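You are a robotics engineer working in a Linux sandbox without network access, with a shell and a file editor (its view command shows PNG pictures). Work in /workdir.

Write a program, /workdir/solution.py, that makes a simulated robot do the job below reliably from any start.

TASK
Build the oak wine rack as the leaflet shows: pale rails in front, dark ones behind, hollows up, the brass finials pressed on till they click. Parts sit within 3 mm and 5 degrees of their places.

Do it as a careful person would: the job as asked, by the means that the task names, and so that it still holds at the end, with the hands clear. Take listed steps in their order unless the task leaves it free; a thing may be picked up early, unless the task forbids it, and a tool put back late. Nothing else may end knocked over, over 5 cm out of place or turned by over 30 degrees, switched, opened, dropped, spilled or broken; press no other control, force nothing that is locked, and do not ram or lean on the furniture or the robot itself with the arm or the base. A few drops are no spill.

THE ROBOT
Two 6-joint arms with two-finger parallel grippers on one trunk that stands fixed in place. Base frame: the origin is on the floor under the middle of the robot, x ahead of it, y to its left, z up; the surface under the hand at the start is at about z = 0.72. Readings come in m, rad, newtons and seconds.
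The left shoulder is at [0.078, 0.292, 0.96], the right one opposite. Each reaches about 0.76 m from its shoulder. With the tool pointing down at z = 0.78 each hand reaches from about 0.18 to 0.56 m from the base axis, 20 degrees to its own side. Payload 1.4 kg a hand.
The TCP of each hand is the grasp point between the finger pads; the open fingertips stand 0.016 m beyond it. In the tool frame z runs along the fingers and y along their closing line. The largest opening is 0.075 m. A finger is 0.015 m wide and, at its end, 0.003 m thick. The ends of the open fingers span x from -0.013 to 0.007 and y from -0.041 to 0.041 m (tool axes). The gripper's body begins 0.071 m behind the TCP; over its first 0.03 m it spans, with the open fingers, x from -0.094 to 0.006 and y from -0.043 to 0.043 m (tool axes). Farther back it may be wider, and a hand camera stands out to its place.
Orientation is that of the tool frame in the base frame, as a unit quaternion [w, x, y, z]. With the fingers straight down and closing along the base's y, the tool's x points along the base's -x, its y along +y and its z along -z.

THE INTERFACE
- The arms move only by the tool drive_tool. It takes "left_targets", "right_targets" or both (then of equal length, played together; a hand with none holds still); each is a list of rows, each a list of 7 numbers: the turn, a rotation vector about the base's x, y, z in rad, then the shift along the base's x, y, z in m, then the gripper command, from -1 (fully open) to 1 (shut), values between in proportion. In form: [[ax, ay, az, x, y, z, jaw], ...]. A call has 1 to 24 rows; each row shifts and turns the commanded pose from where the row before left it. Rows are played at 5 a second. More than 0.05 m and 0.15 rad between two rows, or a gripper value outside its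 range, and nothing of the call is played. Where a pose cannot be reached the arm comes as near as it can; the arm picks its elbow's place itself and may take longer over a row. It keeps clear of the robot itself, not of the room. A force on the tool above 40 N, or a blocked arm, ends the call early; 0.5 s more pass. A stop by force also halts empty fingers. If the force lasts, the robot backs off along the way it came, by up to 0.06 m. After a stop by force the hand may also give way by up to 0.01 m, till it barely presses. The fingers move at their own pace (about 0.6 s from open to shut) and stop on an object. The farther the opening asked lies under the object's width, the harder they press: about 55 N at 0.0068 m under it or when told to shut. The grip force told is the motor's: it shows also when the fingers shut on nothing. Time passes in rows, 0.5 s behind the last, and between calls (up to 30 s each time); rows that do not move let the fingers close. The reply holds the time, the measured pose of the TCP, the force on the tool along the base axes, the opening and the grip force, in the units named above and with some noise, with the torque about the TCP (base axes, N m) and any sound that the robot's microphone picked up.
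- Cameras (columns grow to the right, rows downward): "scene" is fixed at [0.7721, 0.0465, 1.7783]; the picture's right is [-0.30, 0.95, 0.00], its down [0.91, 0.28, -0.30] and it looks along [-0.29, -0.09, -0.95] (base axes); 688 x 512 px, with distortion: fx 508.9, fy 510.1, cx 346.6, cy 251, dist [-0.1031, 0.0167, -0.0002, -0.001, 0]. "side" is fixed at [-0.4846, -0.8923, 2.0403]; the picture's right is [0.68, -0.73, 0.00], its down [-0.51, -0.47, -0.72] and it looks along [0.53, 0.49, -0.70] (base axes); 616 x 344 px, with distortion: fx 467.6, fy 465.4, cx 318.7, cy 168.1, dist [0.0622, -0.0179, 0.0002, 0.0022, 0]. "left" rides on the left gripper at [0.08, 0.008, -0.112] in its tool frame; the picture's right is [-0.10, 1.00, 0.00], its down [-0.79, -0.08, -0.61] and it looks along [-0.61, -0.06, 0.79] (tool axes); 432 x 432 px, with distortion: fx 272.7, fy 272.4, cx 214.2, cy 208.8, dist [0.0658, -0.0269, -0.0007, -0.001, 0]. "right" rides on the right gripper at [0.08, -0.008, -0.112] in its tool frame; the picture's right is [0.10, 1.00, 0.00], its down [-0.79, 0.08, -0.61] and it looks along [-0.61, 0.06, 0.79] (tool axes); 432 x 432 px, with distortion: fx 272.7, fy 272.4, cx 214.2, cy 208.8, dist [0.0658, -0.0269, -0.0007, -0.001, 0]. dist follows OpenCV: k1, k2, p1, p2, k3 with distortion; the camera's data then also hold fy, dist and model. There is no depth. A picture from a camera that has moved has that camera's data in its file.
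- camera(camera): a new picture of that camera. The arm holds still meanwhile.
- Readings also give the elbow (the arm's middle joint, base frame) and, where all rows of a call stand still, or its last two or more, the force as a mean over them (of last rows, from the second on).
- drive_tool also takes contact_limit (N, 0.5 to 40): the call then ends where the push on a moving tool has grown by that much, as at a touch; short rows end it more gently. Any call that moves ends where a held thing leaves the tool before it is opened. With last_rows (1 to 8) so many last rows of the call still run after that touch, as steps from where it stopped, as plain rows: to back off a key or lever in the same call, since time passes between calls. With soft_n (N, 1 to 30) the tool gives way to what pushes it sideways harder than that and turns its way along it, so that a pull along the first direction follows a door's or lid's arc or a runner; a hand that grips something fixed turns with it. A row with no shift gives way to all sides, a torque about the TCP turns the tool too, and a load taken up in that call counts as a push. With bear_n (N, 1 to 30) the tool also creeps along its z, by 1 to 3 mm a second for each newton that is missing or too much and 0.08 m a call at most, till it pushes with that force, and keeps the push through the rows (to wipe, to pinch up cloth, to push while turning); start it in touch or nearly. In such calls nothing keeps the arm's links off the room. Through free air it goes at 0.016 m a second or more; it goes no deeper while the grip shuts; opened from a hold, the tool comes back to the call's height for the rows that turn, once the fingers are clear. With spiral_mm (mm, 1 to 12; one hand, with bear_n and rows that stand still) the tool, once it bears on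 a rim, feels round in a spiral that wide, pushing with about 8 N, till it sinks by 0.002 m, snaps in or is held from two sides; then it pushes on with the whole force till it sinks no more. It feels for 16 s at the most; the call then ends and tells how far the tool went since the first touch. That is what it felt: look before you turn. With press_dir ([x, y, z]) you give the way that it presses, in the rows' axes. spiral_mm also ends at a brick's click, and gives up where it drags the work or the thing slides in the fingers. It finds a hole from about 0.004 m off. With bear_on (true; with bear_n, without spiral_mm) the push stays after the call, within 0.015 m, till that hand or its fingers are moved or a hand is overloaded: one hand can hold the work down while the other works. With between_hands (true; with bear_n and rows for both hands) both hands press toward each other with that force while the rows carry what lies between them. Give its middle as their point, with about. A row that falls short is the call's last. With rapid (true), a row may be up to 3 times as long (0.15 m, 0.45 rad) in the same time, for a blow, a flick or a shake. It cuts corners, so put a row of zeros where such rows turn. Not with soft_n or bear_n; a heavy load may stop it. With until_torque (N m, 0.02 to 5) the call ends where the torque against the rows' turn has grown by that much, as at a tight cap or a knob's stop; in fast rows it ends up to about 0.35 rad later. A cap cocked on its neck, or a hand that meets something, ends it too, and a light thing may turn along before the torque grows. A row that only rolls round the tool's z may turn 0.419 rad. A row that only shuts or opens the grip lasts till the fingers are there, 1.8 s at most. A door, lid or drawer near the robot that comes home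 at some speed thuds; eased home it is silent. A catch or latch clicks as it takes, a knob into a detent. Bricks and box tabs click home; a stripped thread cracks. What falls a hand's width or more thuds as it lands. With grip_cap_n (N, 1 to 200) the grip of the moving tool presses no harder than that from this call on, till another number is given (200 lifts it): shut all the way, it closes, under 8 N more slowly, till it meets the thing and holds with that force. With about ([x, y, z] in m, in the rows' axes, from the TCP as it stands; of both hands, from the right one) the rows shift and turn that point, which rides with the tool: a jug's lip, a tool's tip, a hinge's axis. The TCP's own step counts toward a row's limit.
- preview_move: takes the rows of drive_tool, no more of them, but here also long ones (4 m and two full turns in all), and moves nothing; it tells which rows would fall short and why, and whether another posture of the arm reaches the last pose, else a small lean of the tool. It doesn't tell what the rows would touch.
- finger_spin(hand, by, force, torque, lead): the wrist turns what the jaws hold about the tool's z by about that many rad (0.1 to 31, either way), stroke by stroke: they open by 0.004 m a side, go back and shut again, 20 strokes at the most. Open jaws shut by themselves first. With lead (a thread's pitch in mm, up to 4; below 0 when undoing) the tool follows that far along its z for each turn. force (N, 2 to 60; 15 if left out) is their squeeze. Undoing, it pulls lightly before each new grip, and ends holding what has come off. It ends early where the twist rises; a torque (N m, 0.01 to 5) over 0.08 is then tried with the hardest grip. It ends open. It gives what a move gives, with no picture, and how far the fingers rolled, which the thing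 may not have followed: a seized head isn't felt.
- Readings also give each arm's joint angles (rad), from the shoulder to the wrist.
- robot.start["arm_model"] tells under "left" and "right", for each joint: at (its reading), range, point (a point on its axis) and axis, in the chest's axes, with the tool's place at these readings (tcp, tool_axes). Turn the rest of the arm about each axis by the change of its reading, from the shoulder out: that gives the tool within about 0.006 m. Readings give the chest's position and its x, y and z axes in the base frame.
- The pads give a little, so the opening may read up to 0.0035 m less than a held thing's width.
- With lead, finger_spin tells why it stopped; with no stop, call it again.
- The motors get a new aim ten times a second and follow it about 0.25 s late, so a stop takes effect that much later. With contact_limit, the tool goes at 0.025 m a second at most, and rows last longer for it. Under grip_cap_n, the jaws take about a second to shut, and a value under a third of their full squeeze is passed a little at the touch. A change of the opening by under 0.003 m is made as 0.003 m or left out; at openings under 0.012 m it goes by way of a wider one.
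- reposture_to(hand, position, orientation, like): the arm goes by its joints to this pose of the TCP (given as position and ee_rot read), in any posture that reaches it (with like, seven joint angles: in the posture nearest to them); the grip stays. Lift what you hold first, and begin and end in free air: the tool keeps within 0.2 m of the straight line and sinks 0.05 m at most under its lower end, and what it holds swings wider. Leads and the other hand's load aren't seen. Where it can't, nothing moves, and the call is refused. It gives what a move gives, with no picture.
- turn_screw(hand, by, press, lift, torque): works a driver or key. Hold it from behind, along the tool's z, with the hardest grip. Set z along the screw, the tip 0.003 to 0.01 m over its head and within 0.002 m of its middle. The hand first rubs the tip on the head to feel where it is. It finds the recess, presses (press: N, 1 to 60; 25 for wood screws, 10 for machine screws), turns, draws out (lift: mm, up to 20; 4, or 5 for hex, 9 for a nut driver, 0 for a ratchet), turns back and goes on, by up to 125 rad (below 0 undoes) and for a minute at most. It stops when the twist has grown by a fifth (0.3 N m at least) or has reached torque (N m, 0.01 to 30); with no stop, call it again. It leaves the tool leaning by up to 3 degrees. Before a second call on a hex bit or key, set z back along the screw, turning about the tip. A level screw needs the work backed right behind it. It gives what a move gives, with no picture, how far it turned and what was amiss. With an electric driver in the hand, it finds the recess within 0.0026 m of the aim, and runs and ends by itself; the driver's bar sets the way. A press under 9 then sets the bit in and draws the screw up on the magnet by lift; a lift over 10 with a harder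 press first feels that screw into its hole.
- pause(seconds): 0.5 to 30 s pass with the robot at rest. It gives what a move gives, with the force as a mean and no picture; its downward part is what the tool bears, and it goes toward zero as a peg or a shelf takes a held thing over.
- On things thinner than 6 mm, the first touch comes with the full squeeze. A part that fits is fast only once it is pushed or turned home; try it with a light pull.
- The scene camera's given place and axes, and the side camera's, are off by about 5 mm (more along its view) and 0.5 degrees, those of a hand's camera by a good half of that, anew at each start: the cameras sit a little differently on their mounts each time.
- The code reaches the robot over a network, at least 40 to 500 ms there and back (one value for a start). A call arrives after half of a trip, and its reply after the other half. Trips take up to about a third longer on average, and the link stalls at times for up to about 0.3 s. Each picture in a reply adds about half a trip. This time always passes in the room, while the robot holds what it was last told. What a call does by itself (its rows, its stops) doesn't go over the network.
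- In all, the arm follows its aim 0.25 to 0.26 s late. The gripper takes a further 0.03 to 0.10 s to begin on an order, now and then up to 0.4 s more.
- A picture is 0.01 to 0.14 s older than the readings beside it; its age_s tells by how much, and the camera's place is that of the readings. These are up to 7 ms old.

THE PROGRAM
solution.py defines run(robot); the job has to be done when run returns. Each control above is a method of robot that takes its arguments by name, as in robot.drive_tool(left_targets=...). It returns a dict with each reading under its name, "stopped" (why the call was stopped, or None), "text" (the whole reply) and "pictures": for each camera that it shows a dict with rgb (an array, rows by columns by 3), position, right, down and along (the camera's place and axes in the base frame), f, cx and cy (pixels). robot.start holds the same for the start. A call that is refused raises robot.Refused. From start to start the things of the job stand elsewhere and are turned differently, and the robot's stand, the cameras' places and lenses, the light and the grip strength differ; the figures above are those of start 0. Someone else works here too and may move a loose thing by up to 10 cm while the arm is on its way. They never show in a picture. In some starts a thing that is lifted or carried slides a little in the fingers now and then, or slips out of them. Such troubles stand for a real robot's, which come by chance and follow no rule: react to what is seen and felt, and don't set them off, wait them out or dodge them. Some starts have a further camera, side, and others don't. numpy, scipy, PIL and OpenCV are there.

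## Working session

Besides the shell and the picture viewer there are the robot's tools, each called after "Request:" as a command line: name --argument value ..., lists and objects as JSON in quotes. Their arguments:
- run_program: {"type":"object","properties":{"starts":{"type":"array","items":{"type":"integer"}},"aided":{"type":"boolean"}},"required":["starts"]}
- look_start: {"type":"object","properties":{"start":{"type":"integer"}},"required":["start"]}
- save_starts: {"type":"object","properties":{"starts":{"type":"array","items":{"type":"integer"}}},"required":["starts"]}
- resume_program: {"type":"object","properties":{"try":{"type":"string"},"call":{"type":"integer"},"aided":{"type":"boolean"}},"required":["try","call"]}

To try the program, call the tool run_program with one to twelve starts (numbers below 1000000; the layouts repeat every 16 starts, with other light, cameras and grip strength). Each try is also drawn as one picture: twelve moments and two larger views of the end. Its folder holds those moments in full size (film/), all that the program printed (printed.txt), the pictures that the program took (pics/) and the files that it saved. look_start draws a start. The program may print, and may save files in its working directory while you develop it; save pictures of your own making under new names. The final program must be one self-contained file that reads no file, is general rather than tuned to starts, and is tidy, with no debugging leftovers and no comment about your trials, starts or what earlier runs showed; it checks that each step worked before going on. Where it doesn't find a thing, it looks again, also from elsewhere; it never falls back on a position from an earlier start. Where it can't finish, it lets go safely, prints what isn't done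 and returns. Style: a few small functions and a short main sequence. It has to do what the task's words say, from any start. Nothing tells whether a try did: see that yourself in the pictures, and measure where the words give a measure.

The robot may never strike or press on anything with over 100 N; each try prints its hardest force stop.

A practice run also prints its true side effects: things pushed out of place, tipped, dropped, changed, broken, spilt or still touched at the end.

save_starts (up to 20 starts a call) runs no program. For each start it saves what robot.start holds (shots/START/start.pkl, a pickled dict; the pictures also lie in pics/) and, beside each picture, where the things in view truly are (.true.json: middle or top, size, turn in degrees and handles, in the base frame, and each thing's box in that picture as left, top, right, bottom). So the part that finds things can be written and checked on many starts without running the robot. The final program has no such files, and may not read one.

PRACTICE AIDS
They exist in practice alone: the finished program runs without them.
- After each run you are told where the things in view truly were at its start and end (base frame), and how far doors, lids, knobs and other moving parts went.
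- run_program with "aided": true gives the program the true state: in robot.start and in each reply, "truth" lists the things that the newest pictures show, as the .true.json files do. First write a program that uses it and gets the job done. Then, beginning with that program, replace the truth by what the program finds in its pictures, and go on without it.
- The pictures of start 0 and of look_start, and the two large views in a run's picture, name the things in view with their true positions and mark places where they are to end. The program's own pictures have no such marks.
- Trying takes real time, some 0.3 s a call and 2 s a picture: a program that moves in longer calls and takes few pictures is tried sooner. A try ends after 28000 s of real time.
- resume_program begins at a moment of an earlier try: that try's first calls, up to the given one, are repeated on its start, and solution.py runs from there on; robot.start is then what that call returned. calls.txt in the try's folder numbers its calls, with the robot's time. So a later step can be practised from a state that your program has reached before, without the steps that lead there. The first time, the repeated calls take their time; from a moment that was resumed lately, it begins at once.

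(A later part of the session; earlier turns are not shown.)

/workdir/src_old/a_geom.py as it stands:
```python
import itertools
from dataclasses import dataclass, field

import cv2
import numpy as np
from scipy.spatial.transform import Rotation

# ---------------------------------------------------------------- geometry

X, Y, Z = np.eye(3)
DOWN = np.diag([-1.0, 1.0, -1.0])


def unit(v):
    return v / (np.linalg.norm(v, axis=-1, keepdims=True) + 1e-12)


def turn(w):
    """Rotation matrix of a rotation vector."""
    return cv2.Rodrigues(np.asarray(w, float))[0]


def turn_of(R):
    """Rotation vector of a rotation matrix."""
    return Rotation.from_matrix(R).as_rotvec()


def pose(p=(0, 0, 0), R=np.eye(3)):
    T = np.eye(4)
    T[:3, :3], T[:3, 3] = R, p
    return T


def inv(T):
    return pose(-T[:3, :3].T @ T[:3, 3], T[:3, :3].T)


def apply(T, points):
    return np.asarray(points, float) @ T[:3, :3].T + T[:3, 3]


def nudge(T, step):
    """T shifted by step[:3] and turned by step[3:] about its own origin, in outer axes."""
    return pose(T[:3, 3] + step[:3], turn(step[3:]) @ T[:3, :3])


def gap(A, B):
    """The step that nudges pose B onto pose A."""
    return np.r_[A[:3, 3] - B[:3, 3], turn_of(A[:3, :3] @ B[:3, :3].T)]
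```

```bash
cd /workdir && ls && wc -l src/*.py && cat lib.py && cat full_dev.py && df -h . | tail -1
```

```text
__pycache__
dev.py
dev0.py
dry.py
dv.py
e1.py
e2.py
e3.py
e4.py
ed.py
exp_direct.py
exp_full.py
exp_press.py
fits.pkl
fits2.pkl
full_dev.py
geo_fit.py
kin0.py
lib.py
lib0.py
lv.py
mont.py
pics
runs
shots
solution.py
src
src_old
start0
t1.py
t10.py
t11.py
t12.py
t13.py
t14.py
t15.py
t16.py
t17.py
t18.py
t19.py
t2.py
t20.py
t21.py
t22.py
t23.py
t24.py
t25.py
t26.py
t27.py
t28.py
t29.py
t3.py
t30.py
t31.py
t32.py
t33.py
t34.py
t4.py
t5.py
t6.py
t7.py
t8.py
t9.py
v
   69 src/a_geom.py
  209 src/b_shapes.py
  194 src/c_vision.py
  122 src/d_belief.py
   41 src/e_kit.py
   90 src/f_body.py
  122 src/g_arm.py
  218 src/h_rig.py
  123 src/h_search.py
  155 src/i_plan.py
  276 src/j_skills.py
  243 src/k_job.py
 1862 total
import glob,pickle,time,sys
for _f in sorted(glob.glob('/workdir/src/*.py')): exec(compile(open(_f).read(),_f,'exec'))
np.set_printoptions(precision=2,suppress=True,linewidth=200)
def draw(E,sc=2):
    v=E.view;im=v.rgb[...,::-1].copy();m=(v.free==0);b=m^(cv2.erode(m.astype(np.uint8),np.ones((3,3)))>0);im[b]=(0,255,0)
    im=cv2.resize(im,None,fx=sc,fy=sc,interpolation=cv2.INTER_CUBIC);px=v.project(E.points());r=E.misfit()
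    for p,w,e in zip(px,E.weight,r): cv2.circle(im,tuple((((p+0.5)*sc-0.5)*16).astype(int).tolist()),12,(255,0,255) if w==0 else (255,255,0) if abs(e)<1.2 else (0,0,255),-1,cv2.LINE_AA,4)
    return im
def tile(ims,cols):
    h=max(i.shape[0] for i in ims);w=max(i.shape[1] for i in ims);o=np.zeros(((len(ims)+cols-1)//cols*h,cols*w,3),np.uint8)
    for k,i in enumerate(ims): o[k//cols*h:k//cols*h+i.shape[0],k%cols*w:k%cols*w+i.shape[1]]=i
    return o
def nominal(O):
    L=[]
    for s,k in[(1,'pale rail'),(-1,'dark rail')]:
        L+=[(k,pose(O+np.array([-20,s*y,12])*MM)) for y in(180,236,292)]
        L+=[('post',pose(O+np.array([x,s*352,34])*MM)) for x in(80,18,-44,-106)]
        L+=[('tie',pose(O+np.array([-163,s*110,13])*MM,turn(Z*np.pi/2)))]
        L+=[('finial',pose(O+np.array([-183,s*y,15])*MM)) for y in(245,300)]
    return L
def origin(s):
    import json
    t=json.load(open(f'/workdir/shots/{s%16}/pics/000_scene.true.json'))['things']
    p=[x['centre'] for x in t if x['name']=='pale neck rail']
    return np.array([p[0][0]+0.02,min(q[1] for q in p)-0.18,0.738])
import sys;sys.path.insert(0,'/workdir')
from dev import *
def run(robot): guarded(robot)
/dev/vda        252G   16G   66G  20% /
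```

```bash
cd /workdir && cat src/a_geom.py src/b_shapes.py src/c_vision.py
```

```text
"""Builds the oak wine rack: three tiers of rails on posts, two side ties and four finials.

The arms are soft and their readings are some degrees off, so every pose comes from the pictures:
a model of the kit is fitted to the edges that the cameras show, and the same fit calibrates the arms.
"""
import contextlib
import functools
import itertools
from dataclasses import dataclass, field

import cv2
import numpy as np
from scipy.spatial import ConvexHull, cKDTree
from scipy.spatial.transform import Rotation

# ---------------------------------------------------------------- geometry

X, Y, Z = np.eye(3)
DOWN = np.diag([-1.0, 1.0, -1.0])
MM, DEG = 0.001, np.pi / 180


def unit(v):
    return v / (np.linalg.norm(v, axis=-1, keepdims=True) + 1e-12)


def turn(w):
    """Rotation matrix of a rotation vector."""
    return cv2.Rodrigues(np.asarray(w, float))[0]


def turn_of(R):
    """Rotation vector of a rotation matrix."""
    return Rotation.from_matrix(R).as_rotvec()


def pose(p=(0, 0, 0), R=np.eye(3)):
    T = np.eye(4)
    T[:3, :3], T[:3, 3] = R, p
    return T


def inv(T):
    return pose(-T[:3, :3].T @ T[:3, 3], T[:3, :3].T)


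def apply(T, points):
    return np.asarray(points, float) @ T[:3, :3].T + T[:3, 3]


def carry(poses, points):
    """The points as each of the poses places them, in one list."""
    return (points @ poses[:, :3, :3].transpose(0, 2, 1) + poses[:, None, :3, 3]).reshape(-1, 3)


def nudge(T, step):
    """T shifted by step[:3] and turned by step[3:] about its own origin, in outer axes."""
    return pose(T[:3, 3] + step[:3], turn(step[3:]) @ T[:3, :3])


def gap(A, B):
    """The step that nudges pose B onto pose A."""
    return np.r_[A[:3, 3] - B[:3, 3], turn_of(A[:3, :3] @ B[:3, :3].T)]


def spread(shift, angle, R=np.eye(3)):
    """Covariance of a pose from its deviations along and about the axes R."""
    both = np.kron(np.eye(2), R)
    return both @ np.diag(np.r_[np.ones(3) * shift, np.ones(3) * angle] ** 2) @ both.T
# ---------------------------------------------------------------- shapes

PALETTE = {"grey": (140, 140, 135), "green": (112, 132, 72), "pale": (240, 198, 150), "dark": (150, 98, 66),
           "oak": (215, 145, 78), "brass": (225, 180, 75), "table": (212, 178, 125), "hole": (45, 30, 15),
           "black": (45, 43, 43)}


def line(a, b):
    return np.linspace(a, b, max(3, int(np.linalg.norm(np.subtract(b, a)) / MM + 0.37)))


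def ring(centre, u, v):
    angle = np.linspace(0, 2 * np.pi, max(24, int(2 * np.pi * np.linalg.norm(u) / MM)))[:, None]
    return centre + np.cos(angle) * u + np.sin(angle) * v


def beads(lines):
    """Rows of point, step to the next point and number on its polyline."""
    rows = [np.c_[(p[1:] + p[:-1]) / 2, np.diff(p, axis=0), np.arange(len(p) - 1) - len(p) // 2] for p in lines]
    return np.vstack(rows + [np.zeros((0, 7))])


class Solid:
    """The space within some planes and, if it has a radius, round a centre or an axis; less its cuts."""

    def __init__(self, corners, colour, planes=np.zeros((0, 4)), radius=0.0, axis=np.zeros(3), creases=(), cuts=()):
        self.corners, self.colour, self.planes, self.cuts = np.asarray(corners, float), colour, planes, cuts
        self.radius, self.axis, self.creases = radius, axis, creases
        self.centre = (self.corners.min(0) + self.corners.max(0)) / 2
        self.reach = np.linalg.norm(self.corners - self.centre, axis=1).max()
        self.radial = np.eye(3) - np.outer(axis, axis)

    def span(self, origin, rays):
        """Where each ray enters and leaves, and the normal where it enters."""
        near, far, normal = np.full(len(rays), -9.0), np.full(len(rays), 9.0), np.zeros_like(rays)
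        if self.radius:
            d, c = rays @ self.radial, (origin - self.centre) @ self.radial
            a, b = (d * d).sum(1) + 1e-12, d @ c
            disc = b * b - a * (c @ c - self.radius ** 2)
            root = np.sqrt(np.maximum(disc, 0))
            near, far = (-b - root) / a, np.where(disc > 0, (root - b) / a, -9.0)
            normal = (c + near[:, None] * d) / self.radius
        if len(self.planes):
            facing = rays @ self.planes[:, :3].T + 1e-12
            t = -(self.planes[:, :3] @ origin + self.planes[:, 3]) / facing
            enter = np.where(facing < 0, t, -9.0)
            normal = np.where(enter.max(1, keepdims=True) > near[:, None], self.planes[enter.argmax(1), :3], normal)
            near, far = np.maximum(near, enter.max(1)), np.minimum(far, np.where(facing > 0, t, 9.0).min(1))
        return near, far, normal

    def hit(self, origin, rays):
        """Distance, normal and colour of the first surface on each ray."""
        near, far, normal = self.span(origin, rays)
        colour = np.tile(np.array(PALETTE[self.colour], float), (len(rays), 1))
        for cut in self.cuts:
            enter, leave, _ = cut.span(origin, rays)
            inside = (enter < near + 1e-5) & (near < leave)
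            near = np.where(inside, leave + 1e-5, near)
            normal[inside] = unit((cut.centre - origin - near[inside, None] * rays[inside]) @ cut.radial)
            colour[inside] = PALETTE[cut.colour]
        return np.where((near < far) & (near > 0), near, np.inf), normal, colour

    def distance(self, points):
        """How far each point is outside at least, cuts aside; below zero inside."""
        outside = self.planes[:, :3] @ points.T + self.planes[:, 3:]
        if self.radius:
            outside = np.vstack([outside, np.linalg.norm(self.radial @ (points - self.centre).T, axis=0) - self.radius])
        if self.radius or len(self.planes) == 6:
            return np.minimum(outside.max(0), 0) + np.linalg.norm(np.maximum(outside, 0), axis=0)
        return outside.max(0)

    def hull_points(self):
        if self.axis.any():
            return np.vstack([crease[::4] for crease in self.creases])
        if self.radius:
            return self.centre + self.radius * unit(np.array([d for d in itertools.product((-1, 0, 1), repeat=3) if any(d)]))
        return self.corners

    def outline(self, eye):
        """The rounded edges as seen from eye, as polylines."""
        sight = (eye - self.centre) @ self.radial
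        out, ratio = unit(sight), min(self.radius / (np.linalg.norm(sight) + 1e-9), 0.99)
        foot, width = self.centre + self.radius * ratio * out, self.radius * np.sqrt(1 - ratio ** 2)
        u = unit(np.cross(out, self.axis + [1e-6, 2e-6, 3e-6]))
        if not self.axis.any():
            return [ring(foot, width * u, width * np.cross(out, u))]
        along = self.axis * np.ptp(self.corners @ self.axis) / 2
        return [line(foot + s * width * u - along, foot + s * width * u + along) for s in (-1, 1)]


def convex(corners, colour, cuts=()):
    hull = ConvexHull(corners)
    creases = [line(*hull.points[np.delete(face, k)]) for i, face in enumerate(hull.simplices)
               for k, j in enumerate(hull.neighbors[i])
               if j > i and hull.equations[i, :3] @ hull.equations[j, :3] < 0.999]
    planes = np.unique(hull.equations.round(7) + 0.0, axis=0)
    return Solid(corners, colour, planes, creases=creases, cuts=cuts)


def box(x, y, z, colour, cuts=()):
    """A box between pairs of bounds, in mm."""
    return convex(np.array(list(itertools.product(x, y, z))) * MM, colour, cuts)


def rod(a, b, radius, colour="hole", cuts=()):
    """A cylinder along one of the axes, from a to b, in mm."""
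    a, b, radius = np.array(a) * MM, np.array(b) * MM, radius * MM
    axis = unit(b - a)
    u, v = np.roll(axis, 1) * radius, np.roll(axis, 2) * radius
    corners = [end + s * u + t * v for end in (a, b) for s in (-1, 1) for t in (-1, 1)]
    planes = np.array([[*-axis, axis @ a], [*axis, -axis @ b]])
    return Solid(corners, colour, planes, radius, axis, [ring(a, u, v), ring(b, u, v)], cuts)


def ball(centre, radius, colour, top=None):
    """A ball, in mm, with its top cut flat if that is given."""
    centre, radius = np.array(centre) * MM, radius * MM
    corners = centre + radius * np.vstack([np.eye(3), -np.eye(3)])
    if top is None:
        return Solid(corners, colour, radius=radius)
    flat = np.sqrt(radius ** 2 - (top * MM - centre[2]) ** 2)
    return Solid(corners, colour, np.array([[*Z, -top * MM]]), radius, creases=[ring(Z * top * MM, X * flat, Y * flat)])


class Shape:
    """A union of solids."""

    def __init__(self, solids, lines=()):
        self.solids = solids
        edges = [beads(lines)]
        for solid in solids:
            own = beads(solid.creases)
            for cut in solid.cuts:
                rim = beads(cut.creases)
                own = np.vstack([own[cut.distance(own[:, :3]) > 1e-5], rim[solid.distance(rim[:, :3]) < 1e-5]])
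            edges.append(own)
        self.edges = np.vstack(edges)
        self.lows, self.highs = (np.array([f(solid.corners, 0) for solid in solids]) for f in (np.min, np.max))
        self.bounds = np.array(list(itertools.product(*zip(self.lows.min(0), self.highs.max(0)))))

    def edges_from(self, eye):
        rounded = [(solid, beads(solid.outline(eye))) for solid in self.solids if solid.radius]
        return np.vstack([self.edges] + [rows[solid.distance(rows[:, :3]) < 1e-4] for solid, rows in rounded])

    def distance(self, points):
        return np.min([solid.distance(points) for solid in self.solids], 0)

    def skin(self):
        """Points on the surface, some 7 mm apart; cuts aside."""
        corners, faces = [], []
        for solid in self.solids:
            hull = ConvexHull(solid.hull_points())
            corners.append(hull.points)
            for face in hull.points[hull.simplices]:
                n = int(np.ptp(face, axis=0).max() / (4 * MM)) + 1
                faces.append(np.array([(i, j, n - i - j) for i in range(n + 1) for j in range(n + 1 - i)]) / n @ face)
        points = np.vstack(corners + [self.edges[:, :3]] + faces)
        points = points[self.distance(points) > -0.5 * MM]
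        return points[np.unique(np.floor(points / (9 * MM)), axis=0, return_index=True)[1]]


@dataclass(eq=False)
class Thing:
    kind: str
    shape: Shape
    pose: np.ndarray = field(default_factory=pose)
    berth: float = 0.0
    as_read: bool = False


def cast(things, origin, rays):
    """Distance, index of the thing, normal and colour of what each ray meets first."""
    dist, index = np.full(len(rays), np.inf), np.full(len(rays), -1)
    normal, colour = np.zeros_like(rays), np.zeros_like(rays)
    for i, thing in enumerate(things):
        T = thing.pose
        R = T[:3, :3]
        eye, local = apply(inv(T), origin), rays @ R
        for solid in thing.shape.solids:
            sight = solid.centre - eye
            slack = sight @ sight - solid.reach ** 2
            close = np.flatnonzero(local @ sight > (np.sqrt(slack) if slack > 0 else -9))
            if len(close):
                t, n, c = solid.hit(eye, local[close])
                nearer = t < dist[close]
                k = close[nearer]
                dist[k], index[k], normal[k], colour[k] = t[nearer], i, n[nearer] @ R.T, c[nearer]
    return dist, index, normal, colour


def clearance(things, points, radii=0.0, enough=0.02):
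    """The least room between the things and balls of these radii round the points, up to enough."""
    least, radii = enough, np.broadcast_to(radii, len(points))
    columns, widest = np.ascontiguousarray(points.T), radii.max()
    first, last = columns.min(1), columns.max(1)
    for thing in things:
        T, slack = thing.pose, widest + max(least, 0) + thing.berth
        corners = apply(T, thing.shape.bounds)
        low, high = corners.min(0) - slack, corners.max(0) + slack
        if (low > last).any() or (high < first).any():
            continue
        near = np.flatnonzero(((columns > low[:, None]) & (columns < high[:, None])).all(0))
        if len(near):
            local, shape = T[:3, :3].T @ (columns[:, near] - T[:3, 3:]), thing.shape
            overlap = (shape.lows - slack < local.max(1)).all(1) & (shape.highs + slack > local.min(1)).all(1)
            for k in np.flatnonzero(overlap):
                least = min(least, (shape.solids[k].distance(local.T) - radii[near]).min() - thing.berth)
    return least
# ---------------------------------------------------------------- pictures

TO_FEATURES = np.array([[0.2, 0.3, 0.1], [1.1, -1.1, 0.0], [0.0, 0.8, -0.8]], np.float32)
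LIGHT = np.array([0.1, 0.0, 0.4])
SEEMING = np.array([0.2, 0.2, 0.4])
TO_TINT = np.array([[1 / 3, 1 / 3, 1 / 3], [1, -1, 0], [0, 1, -1]], np.float32)
TINTS = {"green": [(4.85, -0.08, 0.37), (0.5, 0.06, 0.15)], "pale": [(5.3, 0.14, 0.23), (0.3, 0.06, 0.08)],
         "dark": [(4.65, 0.29, 0.33), (0.5, 0.08, 0.14)], "oak": [(4.7, 0.33, 0.56), (0.5, 0.08, 0.2)],
         "brass": [(4.9, 0.15, 0.58), (0.7, 0.07, 0.22)]}


class View:
    """One picture with its lens and the pose of its camera."""

    def __init__(self, picture, camera=None):
        self.rgb, self.camera = np.asarray(picture["rgb"]), camera
        self.focal = np.array([picture["f"], picture.get("fy", picture["f"])])
        self.centre = np.array([picture["cx"], picture["cy"]])
        self.dist = np.array(picture.get("dist", np.zeros(5)), float)
        axes = np.array([picture["right"], picture["down"], picture["along"]], float).T
        self.pose = pose(picture["position"], Rotation.from_matrix(axes).as_matrix())
        self.features = self.rgb.astype(np.float32) @ TO_FEATURES.T
        self.free = np.ones(self.rgb.shape[:2], np.uint8)

    def project(self, points):
        """Pixels of points in the base frame; far off the picture for those out of sight."""
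        p = apply(inv(self.pose), points)
        x, y = (p[:, :2] / np.maximum(p[:, 2:], 1e-4)).T
        k1, k2, p1, p2, k3 = self.dist
        r2 = np.minimum(x * x + y * y, 1.5)
        k = 1 + r2 * (k1 + r2 * (k2 + r2 * k3))
        bent = np.c_[x * k + 2 * p1 * x * y + p2 * (r2 + 2 * x * x), y * k + p1 * (r2 + 2 * y * y) + 2 * p2 * x * y]
        return np.where(p[:, 2:] > 0.01, np.clip(bent, -9, 9), 9) * self.focal + self.centre

    def rays(self, pixels):
        if not len(pixels):
            return np.zeros((0, 3))
        flat = cv2.undistortPoints(((pixels - self.centre) / self.focal)[:, None], np.eye(3), self.dist)[:, 0]
        return unit(np.c_[flat, np.ones(len(flat))]) @ self.pose[:3, :3].T

    def sample(self, image, pixels):
        pixels = pixels.astype(np.float32)
        return cv2.remap(image, pixels[..., 0], pixels[..., 1], cv2.INTER_LINEAR, borderMode=cv2.BORDER_REPLICATE)

    def shows(self, pixels, border=4):
        size = np.array(self.free.shape[::-1])
        inside = ((pixels > border) & (pixels < size - 1 - border)).all(1)
        u, v = np.clip(pixels, 0, size - 1).round().astype(int).T
        return inside & (self.free[v, u] > 0)

    def blot(self, image, things, colour=None):
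        """Zero what the things, or their solids of one colour, may cover, with some pixels to spare."""
        for thing in things:
            T = thing.pose
            for solid in (solid for solid in thing.shape.solids if colour in (None, solid.colour)):
                is_ball = solid.radius and not solid.axis.any()
                points = apply(T, solid.outline(apply(inv(T), self.pose[:3, 3]))[0][::12] if is_ball else solid.hull_points())
                points = points[apply(inv(self.pose), points)[:, 2] > 0.011]
                if len(points) > 2:
                    hull = cv2.convexHull(self.project(points).round().astype(np.int32))
                    cv2.fillConvexPoly(image, hull, 0)
                    cv2.polylines(image, [hull], True, 0, 7)
        return image

    def likeness(self, colour):
        """How much each pixel looks like a colour."""
        tint = np.log(self.rgb + np.float32(12)) @ TO_TINT.T
        return np.exp(-0.5 * (((tint - TINTS[colour][0]) / TINTS[colour][1]) ** 2).sum(-1)).astype(np.float32) * self.free

    def expect(self, things, pixels):
        """Index of the thing, normal and colour that the model puts at each pixel."""
        _, index, normal, colour = cast(things, self.pose[:3, 3], self.rays(pixels))
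        colour[index < 0], normal[index < 0] = PALETTE["table"], Z
        return index, normal, colour


class Edges:
    """Points on the model's edges that a view should show, and where it does show them."""

    def __init__(self, view, things, spacing=3.0, only=None):
        self.view, self.things, eye = view, things, view.pose[:3, 3]
        rows = [thing.shape.edges_from(apply(inv(thing.pose), eye)) if only in (None, thing) else beads([]) for thing in things]
        owner = np.concatenate([np.full(len(r), i) for i, r in enumerate(rows)])
        points = np.vstack([apply(t.pose, r[:, :3]) for t, r in zip(things, rows)])
        steps = np.vstack([r[:, 3:6] @ t.pose[:3, :3].T for t, r in zip(things, rows)])
        rows = np.vstack(rows)
        pixels = view.project(points)
        along = view.project(points + steps) - pixels
        stride = 2 ** np.clip(np.round(np.log2(spacing / (np.linalg.norm(along, axis=1) + 1e-6))), 0, 9)
        keep = np.flatnonzero(view.shows(pixels) & (rows[:, 6] % stride == 0))
        sight = points[keep] - eye
        keep = keep[cast(things, eye, unit(sight))[0] > np.linalg.norm(sight, axis=1) - 0.002]
        across = unit(along[keep]) @ [[0, 1], [-1, 0]]
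        sides = view.expect(things, np.vstack([pixels[keep] + s * across for s in (-1.5, 1.5)]))
        index, normal, colour = (np.stack(np.split(a, 2)) for a in sides)
        own, lit = (index == owner[keep]) * 1.0, colour * (0.62 + normal @ LIGHT)[..., None]
        shading = (colour[0] == colour[1]).all(1)
        real = own.any(0) & ~(shading & ((normal[0] * normal[1]).sum(1) > 0.75))
        glossy = (normal[..., 2] > 0.7) & (unit(eye - points[keep])[:, 2] < 0.7) & (colour != PALETTE["grey"]).any(-1)
        shiny = np.where(glossy[..., None], 0.4 * lit + 140, lit)
        plain = unit(np.where(shading[:, None], colour[0], lit[1] - lit[0]) @ TO_FEATURES.T) * np.where(shading, 0.7, 1)[:, None]
        glaring = np.where(glossy.any(0)[:, None], unit((shiny[1] - shiny[0]) @ TO_FEATURES.T), plain)
        dim = np.where((index < 0)[..., None] & (colour != PALETTE["grey"]).any(-1).all(0)[:, None], PALETTE["black"], lit)
        shaded = np.where(shading[:, None], -plain, unit((dim[1] - dim[0]) @ TO_FEATURES.T))
        self.contrasts = np.stack([plain, glaring, shaded], 2)[real]
        self.local, self.owner, self.across = rows[keep[real], :3], owner[keep[real]], across[real]
        self.shading, self.outward = shading[real], (own[0] - own[1])[real]
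        self.found = self.weight = self.reach = None

    def points(self):
        poses = np.array([thing.pose for thing in self.things])[self.owner]
        return np.einsum("nij,nj->ni", poses[:, :3, :3], self.local) + poses[:, :3, 3]

    def owned_by(self, thing):
        return np.array([thing in (None, other) for other in self.things])[self.owner]

    def rise(self, steps):
        """How much of each step of colour is of an expected kind: tops may glare, the room be dark, and shading go either way."""
        return (steps @ self.contrasts).max(2)

    def search(self, reach):
        """Find across each edge, within its reach in pixels, the step of colour that the model expects."""
        start = self.view.project(self.points())
        self.found, self.weight, self.reach = start, np.zeros(len(start)), reach * np.ones(len(start))
        if not len(start):
            return
        offsets = np.arange(-int(self.reach.max()) - 2, int(self.reach.max()) + 2.1, 0.5)
        pixels = start[:, None] + offsets[:, None] * self.across[:, None]
        along = (self.across @ [[0, 1], [-1, 0]])[:, None]
        profile = sum(self.view.sample(self.view.features, pixels + s * along) for s in (-1, 0, 1)) / 3
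        slope, offsets = profile[:, 4:] - profile[:, :-4], offsets[2:-2]
        rise = self.rise(slope)
        agree = np.clip(rise / (np.linalg.norm(slope, axis=2) + 1), 0, 1)
        peak = (rise[:, 1:-1] >= rise[:, :-2]) & (rise[:, 1:-1] > rise[:, 2:])
        far = np.abs(offsets) / self.reach[:, None]
        score = np.where(peak, (rise * agree ** 2 * np.exp(-0.5 * far ** 2) * (far < 1.2))[:, 1:-1], 0)
        rows, k = np.arange(len(start)), score.argmax(1) + 1
        before, best, after = (rise[rows, k + s] for s in (-1, 0, 1))
        shift = offsets[k] + 0.25 * (after - before) / np.maximum(2 * best - before - after, 1e-3)
        good = (score.max(1) > 2.5) & (agree[rows, k] > 0.45)
        self.found = start + np.where(good, shift, 0)[:, None] * self.across
        self.weight = np.where(good & self.view.shows(self.found, 2), np.clip(best / 20, 0, 1), 0)

    def misfit(self):
        """Pixels by which each edge was found off the model."""
        return ((self.found - self.view.project(self.points())) * self.across).sum(1)

    def hits(self):
        return (self.weight > 0) & (np.abs(self.misfit()) < 1.2)

    def slopes(self, direction):
        """Pixels by which each point moves in its direction as each number in the belief changes."""
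        points, view = self.points(), self.view
        p = apply(inv(view.pose), points)
        a = direction * view.focal / p[:, 2:]
        slope = np.c_[a, -(a * p[:, :2]).sum(1) / p[:, 2]] @ view.pose[:3, :3].T
        relative = np.array([thing.motion() for thing in self.things]) - view.camera.motion()
        return np.einsum("ni,nij->nj", np.c_[slope, np.cross(points, slope)], relative[self.owner])

    def evidence(self, J, left):
        """The normal equations of what is left of the misfit; each thing may seem a bit shifted or swollen."""
        w = self.weight / (self.reach ** 2 / 4 + 2 * left ** 2)
        A = np.c_[J, left]
        total = (A.T * w) @ A
        for own in self.owner == np.unique(self.owner)[:, None]:
            N = np.c_[self.across, self.outward][own]
            B = (N.T * w[own]) @ A[own]
            total -= B.T @ np.linalg.solve((N.T * w[own]) @ N + np.diag(SEEMING ** -2), B)
        return total

    def votes(self, steps, blur):
        """How much contrast the edges would lie on after each of these steps of the belief."""
        if not len(self.owner):
            return np.zeros(len(steps))
        shifts = np.stack([self.slopes(axis) @ steps.T for axis in np.eye(2)], -1)
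        pixels, side = self.view.project(self.points())[:, None] + shifts, 1.2 * blur * self.across[:, None]
        image = cv2.GaussianBlur(self.view.features, (0, 0), blur)
        step = self.view.sample(image, pixels + side) - self.view.sample(image, pixels - side)
        rise = self.rise(step)
        return np.clip(rise * np.abs(rise) / (np.linalg.norm(step, axis=2) + 1) / 20, -0.5, 1).sum(0)


class FingerEdges(Edges):
    """The outer edges of the dark fingers in their own camera's view."""

    def __init__(self, view, arm):
        corners = np.array([[6.1, 0, 13.9], [6.1, 2.4, 13.9], [6.1, 7.2, -12.5], [6.1, 25.1, -56.1]]) * MM + Y * arm.opening / 2
        shares = [np.linspace(0.4, 0.6, 3), np.linspace(0.08, 0.92, 14), np.linspace(0.08, 0.85, 22)]
        rows = np.array([[*(a + (b - a) * share), *unit(b - a) * MM] for a, b, some in zip(corners, corners[1:], shares) for share in some])
        rows = np.vstack([rows, rows * [1, -1, 1, -1, 1, -1]])
        self.view, self.things, self.local, self.owner = view, [arm], rows[:, :3], np.zeros(len(rows), int)
        along = view.project(apply(arm.pose, rows[:, :3] + rows[:, 3:])) - view.project(self.points())
        self.across, self.contrasts = unit(along) @ [[0, -1], [1, 0]], np.tile([[1.0], [0.1], [0.1]], (len(rows), 1, 1))
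        self.shading, self.outward = np.zeros(len(rows), bool), np.zeros(len(rows))
```

```bash
cd /workdir && cat src/d_belief.py src/e_kit.py src/f_body.py src/g_arm.py
```

```text
# ---------------------------------------------------------------- estimation

AGREED = 0.55


class Belief:
    """One Gaussian over everything that the pictures correct, six numbers to a slot."""

    def __init__(self, slots):
        self.mean, self.cov, self.used = np.zeros(6 * slots), np.zeros((6 * slots, 6 * slots)), 0

    def slot(self, cov):
        self.used += 6
        slot = slice(self.used - 6, self.used)
        self.fade(slot, 0, cov)
        return slot

    def fade(self, slot, keep, cov):
        """Keep only a share of what a slot has learnt, and add uncertainty."""
        self.mean[slot] *= keep
        self.cov[slot] *= keep
        self.cov[:, slot] *= keep
        self.cov[slot, slot] += cov

    def fix(self, slot):
        """Take a slot as exact from now on, and all else relative to it."""
        self.cov = self.cov - self.cov[:, slot] @ np.linalg.pinv(self.cov[slot, slot], 1e-9) @ self.cov[slot]


class Frame:
    """A thing or camera with an uncertain pose, at rest or riding on a carrier."""

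    def __init__(self, belief, guess, cov, carrier=None, kind=None, shape=None):
        self.belief, self.kind, self.shape, self.slot = belief, kind, shape, belief.slot(cov)
        self.guess, self.carrier = guess, carrier

    def reset(self, guess, cov, carrier=None):
        self.belief.fade(self.slot, 0, cov)
        self.guess, self.carrier = guess, carrier

    def loosen(self, cov):
        self.belief.fade(self.slot, 1, cov)

    @property
    def local(self):
        return nudge(self.guess, self.belief.mean[self.slot])

    @property
    def pose(self):
        return self.carrier.pose @ self.local if self.carrier else self.local

    def motion(self):
        """The frame's twist about the origin for a change of each number in the belief."""
        twists = self.carrier.motion() if self.carrier else np.zeros((6, len(self.belief.mean)))
        R = self.carrier.pose[:3, :3] if self.carrier else np.eye(3)
        twists[:, self.slot] = np.block([[R, np.cross(self.pose[:3, 3], R.T).T], [0 * R, R]])
        return twists


def fit(belief, views, trace, reaches, start=0.0):
    """Correct the belief, beginning start away from it, till the model's edges lie on those in the views."""
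    prior, cov = belief.mean, belief.cov
    belief.mean = prior + start
    for reach in reaches:
        for view in views:
            view.pose = view.camera.pose
        edges = [trace(view, 5 if reach > 5 else 3) for view in views]
        slopes = [e.slopes(e.across) for e in edges]
        for e, J in zip(edges, slopes):
            e.search(np.minimum(reach, 2 + 3 * np.sqrt(np.abs(((J @ cov) * J).sum(1)))))
        misfits, begun = [e.misfit() for e in edges], belief.mean
        for _ in range(4):
            total = sum(e.evidence(J, misfit - J @ (belief.mean - begun)) for e, J, misfit in zip(edges, slopes, misfits))
            H, pull = total[:-1, :-1], total[:-1, -1]
            posterior = np.linalg.solve(np.eye(len(H)) + cov @ H, cov)
            belief.mean = prior + posterior @ (pull + H @ (belief.mean - prior))
    belief.cov = (posterior + posterior.T) / 2
    for view in views:
        view.pose = view.camera.pose
    return edges


def support(edges, thing=None, enough=20):
    """The share of a thing's edges between colours that was found in place, or None if few were in view."""
    hits = np.concatenate([e.hits()[e.owned_by(thing) & ~e.shading] for e in edges])
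    return hits.mean() if len(hits) >= enough else None


def rough_step(belief, views, things, random):
    """A step of the belief, within its uncertainty, that brings the model near the edges in the views."""
    edges = [Edges(view, things, 10) for view in views]
    values, vectors = np.linalg.eigh(belief.cov)
    steps = np.zeros((1, len(values)))
    for size, blur in ((1, 5), (0.4, 3.5), (0.2, 2.5)):
        noise = (random.normal(size=(800, len(values))) * np.sqrt(np.abs(values))) @ vectors.T
        steps = np.vstack([steps, steps[np.arange(800) % len(steps)] + size * noise])
        steps = steps[np.argsort(-sum(e.votes(steps, blur) for e in edges))[:8]]
    return steps[0]


def best_fit(belief, views, things, watched=(), doubts=(), tries=4):
    """Fit, and again with growing doubts about some slots while a view or a watched thing agrees badly."""
    mean, cov, results = belief.mean, belief.cov, []
    random = np.random.default_rng(0)
    for k in range(tries):
        belief.mean, belief.cov = mean.copy(), cov.copy()
        for slot, doubt in doubts:
            belief.fade(slot, 1, k ** 2 * doubt)
        for view in views:
            view.pose = view.camera.pose
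        start = rough_step(belief, views, things, random) if k else 0.0
        edges = fit(belief, views, lambda view, spacing: Edges(view, things, spacing), (12, 7, 4, 2.5, 2), start)
        shares = [s for s in [support([e]) for e in edges] + [support(edges, thing) for thing in watched] if s is not None]
        results.append((np.mean(shares or [0]) - 0.015 * k, belief.mean, belief.cov, edges))
        if min(shares, default=1) > 0.65:
            break
    _, belief.mean, belief.cov, edges = max(results, key=lambda result: result[0])
    if min((s for e in edges if (s := support([e])) is not None), default=0) < AGREED:
        belief.mean, belief.cov = mean, cov
    for view in views:
        view.pose = view.camera.pose
    return edges
# ---------------------------------------------------------------- the kit (mm, from the leaflet)

PEGS = [(x, y) for x in (80, -80) for y in (110, -110)]


def peg(x, y, foot, top, colour):
    return [rod((x, y, foot), (x, y, top - 2), 5, colour), rod((x, y, top - 2), (x, y, top), 3, colour)]


def base_shape():
    """The mat with the jig, the base board and its dowels; the origin is on the mat under the board's middle."""
    solids = [box((-210, 120), (-374, 374), (-18, 0), "grey"), box((-99.7, 99.7), (-124.7, 124.7), (0, 15.8), "green")]
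    for s in (-1, 1):
        solids += [box((s * 101, s * 110), (-14, 14), (0, 8), "pale"), box((-14, 14), (s * 126, s * 135), (0, 8), "pale")]
        for t in (-1, 1):
            solids += peg(s * 80, t * 110, 15.8, 58, "pale")
            solids += [box((s * 101, s * 110), (t * 101, t * 135), (0, 8), "pale"),
                       box((s * 76, s * 101), (t * 126, t * 135), (0, 8), "pale"),
                       box((-183, -143), (s * 110 + t * 46, s * 110 + t * 54), (0, 9), "pale")]
    return Shape(solids)


def rail_shape(colour, half):
    radius = (half ** 2 + 12 ** 2) / 24
    cuts = [rod((s * 110, 0, -12), (s * 110, 0, 12), 5.5) for s in (-1, 1)]
    cuts += [rod((s * 48, -12, radius), (s * 48, 12, radius), radius, colour) for s in (-1, 1)]
    lips = [line(np.array([x, -12, 12]) * MM, np.array([x, 12, 12]) * MM) for s in (-1, 1) for x in (s * 48 - half, s * 48 + half)]
    return Shape([box((-125, 125), (-12, 12), (-12, 12), colour, cuts)], lips)


BASE = base_shape()
SHAPES = {
    "pale rail": rail_shape("pale", 16.25),
    "dark rail": rail_shape("dark", 28.6),
    "post": Shape([rod((0, 0, -34), (0, 0, 34), 12, "oak", [rod((0, 0, -34), (0, 0, -14), 5.5)]), *peg(0, 0, 34, 76, "oak")]),
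    "tie": Shape([box((-92, 92), (-12, 12), (-4, 4), "green", [rod((x, 0, -4), (x, 0, 4), 5.5) for x in (-80, 80)])]),
    "finial": Shape([rod((0, 0, -15), (0, 0, -4.5), 11, "brass", [rod((0, 0, -15), (0, 0, -5), 5.3)]),
                     rod((0, 0, -4.5), (0, 0, 0.5), 6.5, "brass"), ball((0, 0, 5.5), 10.5, "brass", top=13.3)]),
}
COUNTS = {"dark rail": 3, "pale rail": 3, "post": 8, "tie": 2, "finial": 4}
WEIGHTS = {"pale rail": 0.8, "dark rail": 0.8, "post": 0.2, "tie": 0.2, "finial": 0.3}
# ---------------------------------------------------------------- the robot's body

AXES = np.array([Z, Y, Y, Y, Z, X])
LINKS = np.array([[20, 0, 0], [0, 0, 264], [245, 0, 60], [74, 0, 0], [0, 0, 0], [166.3, 0, -44]]) * MM
TOOL = np.array([-Z, Y, X]).T
LIMITS = np.array([[-2.5, -1.53, -1.33, -1.535, -1.535, -2.059], [2.5, 2.05, 1.48, 1.535, 1.535, 2.059]])
PLAY = np.array([3.5, 1, 1, 1, 2.5, 1.5]) * 1e-3
BALLS = np.array([(1, 0, 0, z, 38) for z in (0, 55, 110, 165, 215)] + [(2, 0, 0, 0, 52), (2, 35, 0, 45, 45)]
                 + [(2, x, 0, 60, 36) for x in (85, 125, 165, 205)]
                 + [(3, 0, 0, 0, 44), (3, 40, 0, 30, 35), (3, 74, 0, 62, 40), (4, 0, 0, 0, 40), (4, 40, 0, 0, 36)]
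                 + [(6, 84, 0, -116, 22), (6, 56, 0, -108, 12), (6, 38, 0, -106, 12), (6, 20, 0, -106, 12)])
FINGER = [[(6.5, 0, 16), (-7, 0, 16), (6.5, 3, 16), (-7, 3, 16), (6.5, 0, -12), (-28, 0, -12), (6.5, 7.5, -12), (-28, 7.5, -12)],
          [(6.5, 0, -12), (-28, 0, -12), (6.5, 7.5, -12), (-28, 7.5, -12), (6.5, 25, -56), (-70, 25, -56),
           (6.5, 0, -75), (-72, 0, -75), (6.5, 25, -75), (-72, 25, -75)]]


def link_poses(q):
    """The poses of the six links and the tool at rows of joint angles, seen from the arm's foot."""
    q = np.atleast_2d(q)
    poses, R, p = np.tile(np.eye(4), (7, len(q), 1, 1)), np.eye(3), np.zeros(3)
    for i, axis in enumerate(AXES):
        R = R @ Rotation.from_rotvec(q[:, i, None] * axis).as_matrix()
        poses[i, :, :3, :3], poses[i, :, :3, 3] = R, p
        p = p + R @ LINKS[i]
    poses[6, :, :3, :3], poses[6, :, :3, 3] = R @ TOOL, p
    return poses


def jacobian(links, point):
    """Shift of a point that rides with the tool, and its turn, per radian of each joint."""
    axes = np.einsum("nij,nj->ni", links[:6, :3, :3], AXES)
    return np.c_[np.cross(axes, point - links[:6, :3, 3]), axes].T


def solve_joints(tools):
    """Rows of joint angles for tool poses seen from the arm's foot; NaN out of reach."""
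    R = tools[..., :3, :3] @ TOOL.T
    x, y, z = np.moveaxis(tools[..., :3, 3] - R @ LINKS[5], -1, 0)
    swing = np.arctan2(y, x)
    c, s = np.cos(swing)[..., None], np.sin(swing)[..., None]
    ahead, side = c * R[..., 0, :] + s * R[..., 1, :], c * R[..., 1, :] - s * R[..., 0, :]
    pitch, yaw = np.arctan2(-R[..., 2, 0], ahead[..., 0]), np.arcsin(np.clip(side[..., 0], -1, 1))
    x, z = np.hypot(x, y) - LINKS[0, 0] - LINKS[3, 0] * np.cos(pitch), z + LINKS[3, 0] * np.sin(pitch)
    upper, fore = LINKS[1, 2], np.linalg.norm(LINKS[2])
    with np.errstate(invalid="ignore"):
        bend = np.arccos((x * x + z * z - upper ** 2 - fore ** 2) / (2 * upper * fore))
    shoulder = np.arctan2(x, z) - np.arctan2(fore * np.sin(bend), upper + fore * np.cos(bend))
    elbow = bend - np.arctan2(LINKS[2, 0], LINKS[2, 2])
    return np.stack([swing, shoulder, elbow, pitch - shoulder - elbow, yaw, np.arctan2(-side[..., 2], side[..., 1])], -1)


def gravity(q):
    """Roughly the torque of the arm's weight on each joint, in shares of its largest."""
    upper, fore, pitch = (q[..., 1:k].sum(-1) for k in (2, 3, 4))
    wrist = np.cos(pitch) * (0.5 + 0.5 * np.cos(q[..., 4]))
    elbow = 0.7 * np.cos(fore - 0.24) + 0.3 * wrist
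    yaw = -np.sin(pitch) * np.sin(q[..., 4])
    return np.stack([0 * upper, 0.55 * np.sin(upper) + 0.45 * elbow, elbow, wrist, yaw, 0 * upper], -1)


def margin(q):
    """How far rows of joint angles are from the nearest limit."""
    return np.nan_to_num(np.minimum(q - LIMITS[0], LIMITS[1] - q).min(-1), nan=-9.0)


@functools.lru_cache(None)
def jaw_shape(opening):
    """The gripper at an opening in mm, in the tool's frame."""
    fingers = [convex((np.array(piece) + [0, opening / 2, 0]) * [MM, s * MM, MM], "black") for piece in FINGER for s in (-1, 1)]
    return Shape(fingers + [box((-94, 6), (-43, 43), (-101, -63), "black")])


@functools.lru_cache(None)
def hand_points(opening):
    """Rows of centre and radius for balls that outline the gripper and its camera."""
    jaws = jaw_shape(opening)
    points = np.vstack([jaws.skin[jaws.skin[:, 2] > -0.1], *[solid.corners for solid in jaws.solids]])
    return np.vstack([np.c_[points, np.zeros(len(points))], BALLS[BALLS[:, 0] == 6, 1:] * MM])


LINK_SHAPES = {i: Shape([ball(row[1:4], row[4], "black") for row in BALLS if row[0] == i]) for i in (1, 2, 3, 4, 6)}
UPPER_ARM = Thing("arm", LINK_SHAPES[1], berth=0.02)
ARM_BALLS = BALLS[(BALLS[:, 0] < 6) & ((BALLS[:, 0] > 1) | (BALLS[:, 3] > 100))]
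LAG = np.array([4.5, 18, 11, 9, 9, 5]) * 1e-3
JERK = np.array([1.2, 3, 3, 2.5, 2, 2]) * 1e-3
STIFFNESS = np.array([80, 80, 80, 10, 10, 10])
DRIFT = np.array([2, 2, 2, 3, 3, 3]) * 1e-3
SAG = np.array([0, 1, 1, 1, 0.5, 0]) * DEG
STAND = Shape([box((-100, 158), (-450, 450), (-140, -70), "black"), rod((-45, 0, -900), (-45, 0, 650), 50, "black"),
               ball((0, 0, 560), 100, "black"), *[rod((60, y, -70), (60, y, 10), 50, "black") for y in (-300, 300)]])
# ---------------------------------------------------------------- one arm


def read_pose(reply, side):
    w, x, y, z = reply[side + "_ee_rot"]
    return pose(reply[side + "_position"], Rotation.from_quat([x, y, z, w]).as_matrix())


class Arm:
    """What is known of one arm: its command, its reading, and how both differ from the truth."""

    def __init__(self, belief, start, side):
        self.belief, self.side, self.sign = belief, side, 1 if side == "left" else -1
        model = start["arm_model"][side]
        self.foot = pose(np.round(start["chest position"], 3) + np.multiply(model["point"][0], (1, 1, 0)))
        self.stand = Frame(belief, self.foot, spread(13 * MM, 0.8 * DEG))
        self.offsets = belief.slot(np.eye(6) * (2 * DEG) ** 2)
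        self.sag = belief.slot(np.diag(SAG ** 2))
        self.drift = belief.slot(np.diag(DRIFT ** 2))
        self.q = self.angles(model["at"])
        self.mount = inv(self.foot @ link_poses(self.q)[6, 0]) @ View(start["pictures"][side]).pose
        self.camera = Frame(belief, self.mount, spread(3 * MM, 0.3 * DEG), self)
        self.aim, self.command, self.slack = self.q, self.q, np.zeros(6)
        self.lags, self.held, self.grip = np.array([LAG, LAG]), None, None
        self.opening = self.asked = start[side + "_gripper_width"]
        self.shunned = []

    def angles(self, reading):
        """The robot's seven joint readings as the six angles used here."""
        return (np.delete(reading, 2) - np.array([0, 0, 1, 0, 1, 0]) * np.pi / 2) * [-self.sign, 1, 1, 1, self.sign, -self.sign]

    def read(self, tool, q, blur):
        """Take in a reading of the tool's pose, whose turn is rounded by blur, with rough joint angles."""
        links = self.foot @ link_poses(q)[:, 0]
        weights = 1 / np.repeat([0.08 * MM, blur], 3)
        J = jacobian(links, links[6, :3, 3]) * weights[:, None]
        q = q + np.linalg.solve(J.T @ J + np.eye(6) / 0.0006 ** 2, J.T @ (gap(tool, links[6]) * weights))
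        moved = np.maximum(np.abs(q - self.q) - 0.001, 0)
        keep = np.exp(-np.linalg.norm(moved) / 2)
        self.belief.fade(self.drift, keep, np.diag((1 - keep ** 2) * DRIFT ** 2 + (0.3 * np.minimum(moved, PLAY)) ** 2))
        self.slack, self.q = np.clip(self.slack - (q - self.q), -PLAY, PLAY), q

    def error(self, q):
        """True joint angles less the read ones."""
        mean = self.belief.mean
        return mean[self.offsets] + mean[self.sag] * gravity(q) + mean[self.drift] + self.slack

    def links(self, q):
        """True poses of the links and the tool at rows of read joint angles."""
        return self.stand.pose @ link_poses(q + self.error(q))

    @property
    def pose(self):
        return self.links(self.q)[6, 0]

    def joints_for(self, tools):
        """The readings at which the tool truly has these poses."""
        q = solve_joints(inv(self.stand.pose) @ tools)
        return q - self.error(q - self.error(q))

    def jacobian(self, point):
        return jacobian(self.links(self.q)[:, 0], point)

    def lag(self, sign):
        """How far each joint's aim must lead to turn it this way."""
        return sign * np.where(sign > 0, *self.lags)

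    def learn_lags(self, before):
        """Learn from a move in free air that began at these joint angles."""
        lead, moved = self.aim - self.q, self.q - before
        for lags, sign in zip(self.lags, (1, -1)):
            slid = (sign * moved > 0.004) & (sign * lead > 0)
            lags += 0.5 * np.where(slid | (sign * lead > lags), np.clip(sign * lead, 0.3 * LAG, 2.2 * LAG) - lags, 0)

    def strained(self):
        """Whether something holds the arm back more than its friction can; joints that are nearly in line wander more."""
        return (np.abs(self.aim - self.q) > (2.5 * LAG + 0.02) * max(1, -2 * self.q[2], 1.4 * abs(self.q[4]))).any()

    def effort(self, q):
        """A cost for rows of joint angles near a limit, a stretched and unsteady elbow, or where a step went wrong."""
        least, stretch = margin(q).min(-1), np.maximum(-0.75 - q[..., 2].min(-1), 0)
        cost = (np.maximum(0.35 - least, 0) / 0.3) ** 2 + (stretch / 0.2) ** 2 + 0.05 * np.abs(q[..., 0, 4:]).sum(-1)
        for posture in self.shunned:
            cost += 0.6 * np.exp(-((q - posture) ** 2).sum(-1).min(-1) / 0.3 ** 2)
        return np.where(least > 0.06, cost, np.inf)

    def brace(self, q):
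        """What must be added to the aim for the soft joints to bear the load."""
        if not self.held:
            return 0
        links = self.links(q)[:, 0]
        return WEIGHTS[self.held.kind] * jacobian(links, (links[6] @ self.held.local)[:3, 3])[2] / STIFFNESS

    def motion(self):
        twists = self.stand.motion()
        twists[:, self.offsets] = twists[:, self.drift] = self.jacobian(np.zeros(3))
        twists[:, self.sag] = twists[:, self.offsets] * gravity(self.q)
        return twists

    def body(self, q=None, as_read=False):
        """The arm's links and, last, its gripper, as things."""
        q = self.q if q is None else q
        links = (self.foot @ link_poses(q) if as_read else self.links(q))[:, 0]
        shapes = [(shape, links[i]) for i, shape in LINK_SHAPES.items()] + [(jaw_shape(round(self.opening / MM)), links[6])]
        return [Thing("arm", shape, T, 0.015 if as_read else 0.02, as_read) for shape, T in shapes]

    def bulk(self, q=None):
        """The arm as an obstacle: where it truly is, and where the robot's own guard takes it to be."""
        return self.body(q) + self.body(q, True)

    def room(self, q, opening, things, load=None, spare=0.0):
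        """The least room for the arm with its load at rows of joint angles, less a spare for each row."""
        hand, spare = hand_points(round(opening / MM)), np.ones((len(np.atleast_2d(q)), 1)) * spare
        loaded = np.vstack([hand, np.pad(apply(load.local, load.shape.skin), ((0, 0), (0, 1)))]) if load else hand
        true, read, least = self.links(q), self.foot @ link_poses(q), 0.02
        for links, balls, as_read in ((true, loaded, False), (read, hand, True)):
            some = [thing for thing in things if thing.as_read == as_read]
            centres = np.einsum("bnij,bj->nbi", links[ARM_BALLS[:, 0]], np.c_[ARM_BALLS[:, 1:4] * MM, np.ones(len(ARM_BALLS))])
            least = clearance(some, centres.reshape(-1, 4)[:, :3], (ARM_BALLS[:, 4] * MM + spare).ravel(), least)
            least = clearance(some, carry(links[6], balls[:, :3]), (balls[:, 3] + spare).ravel(), least)
        folded = carry(np.linalg.solve(read[1], read[6]), loaded[:, :3])
        return clearance([UPPER_ARM], folded, (loaded[:, 3] + spare).ravel(), least)
```

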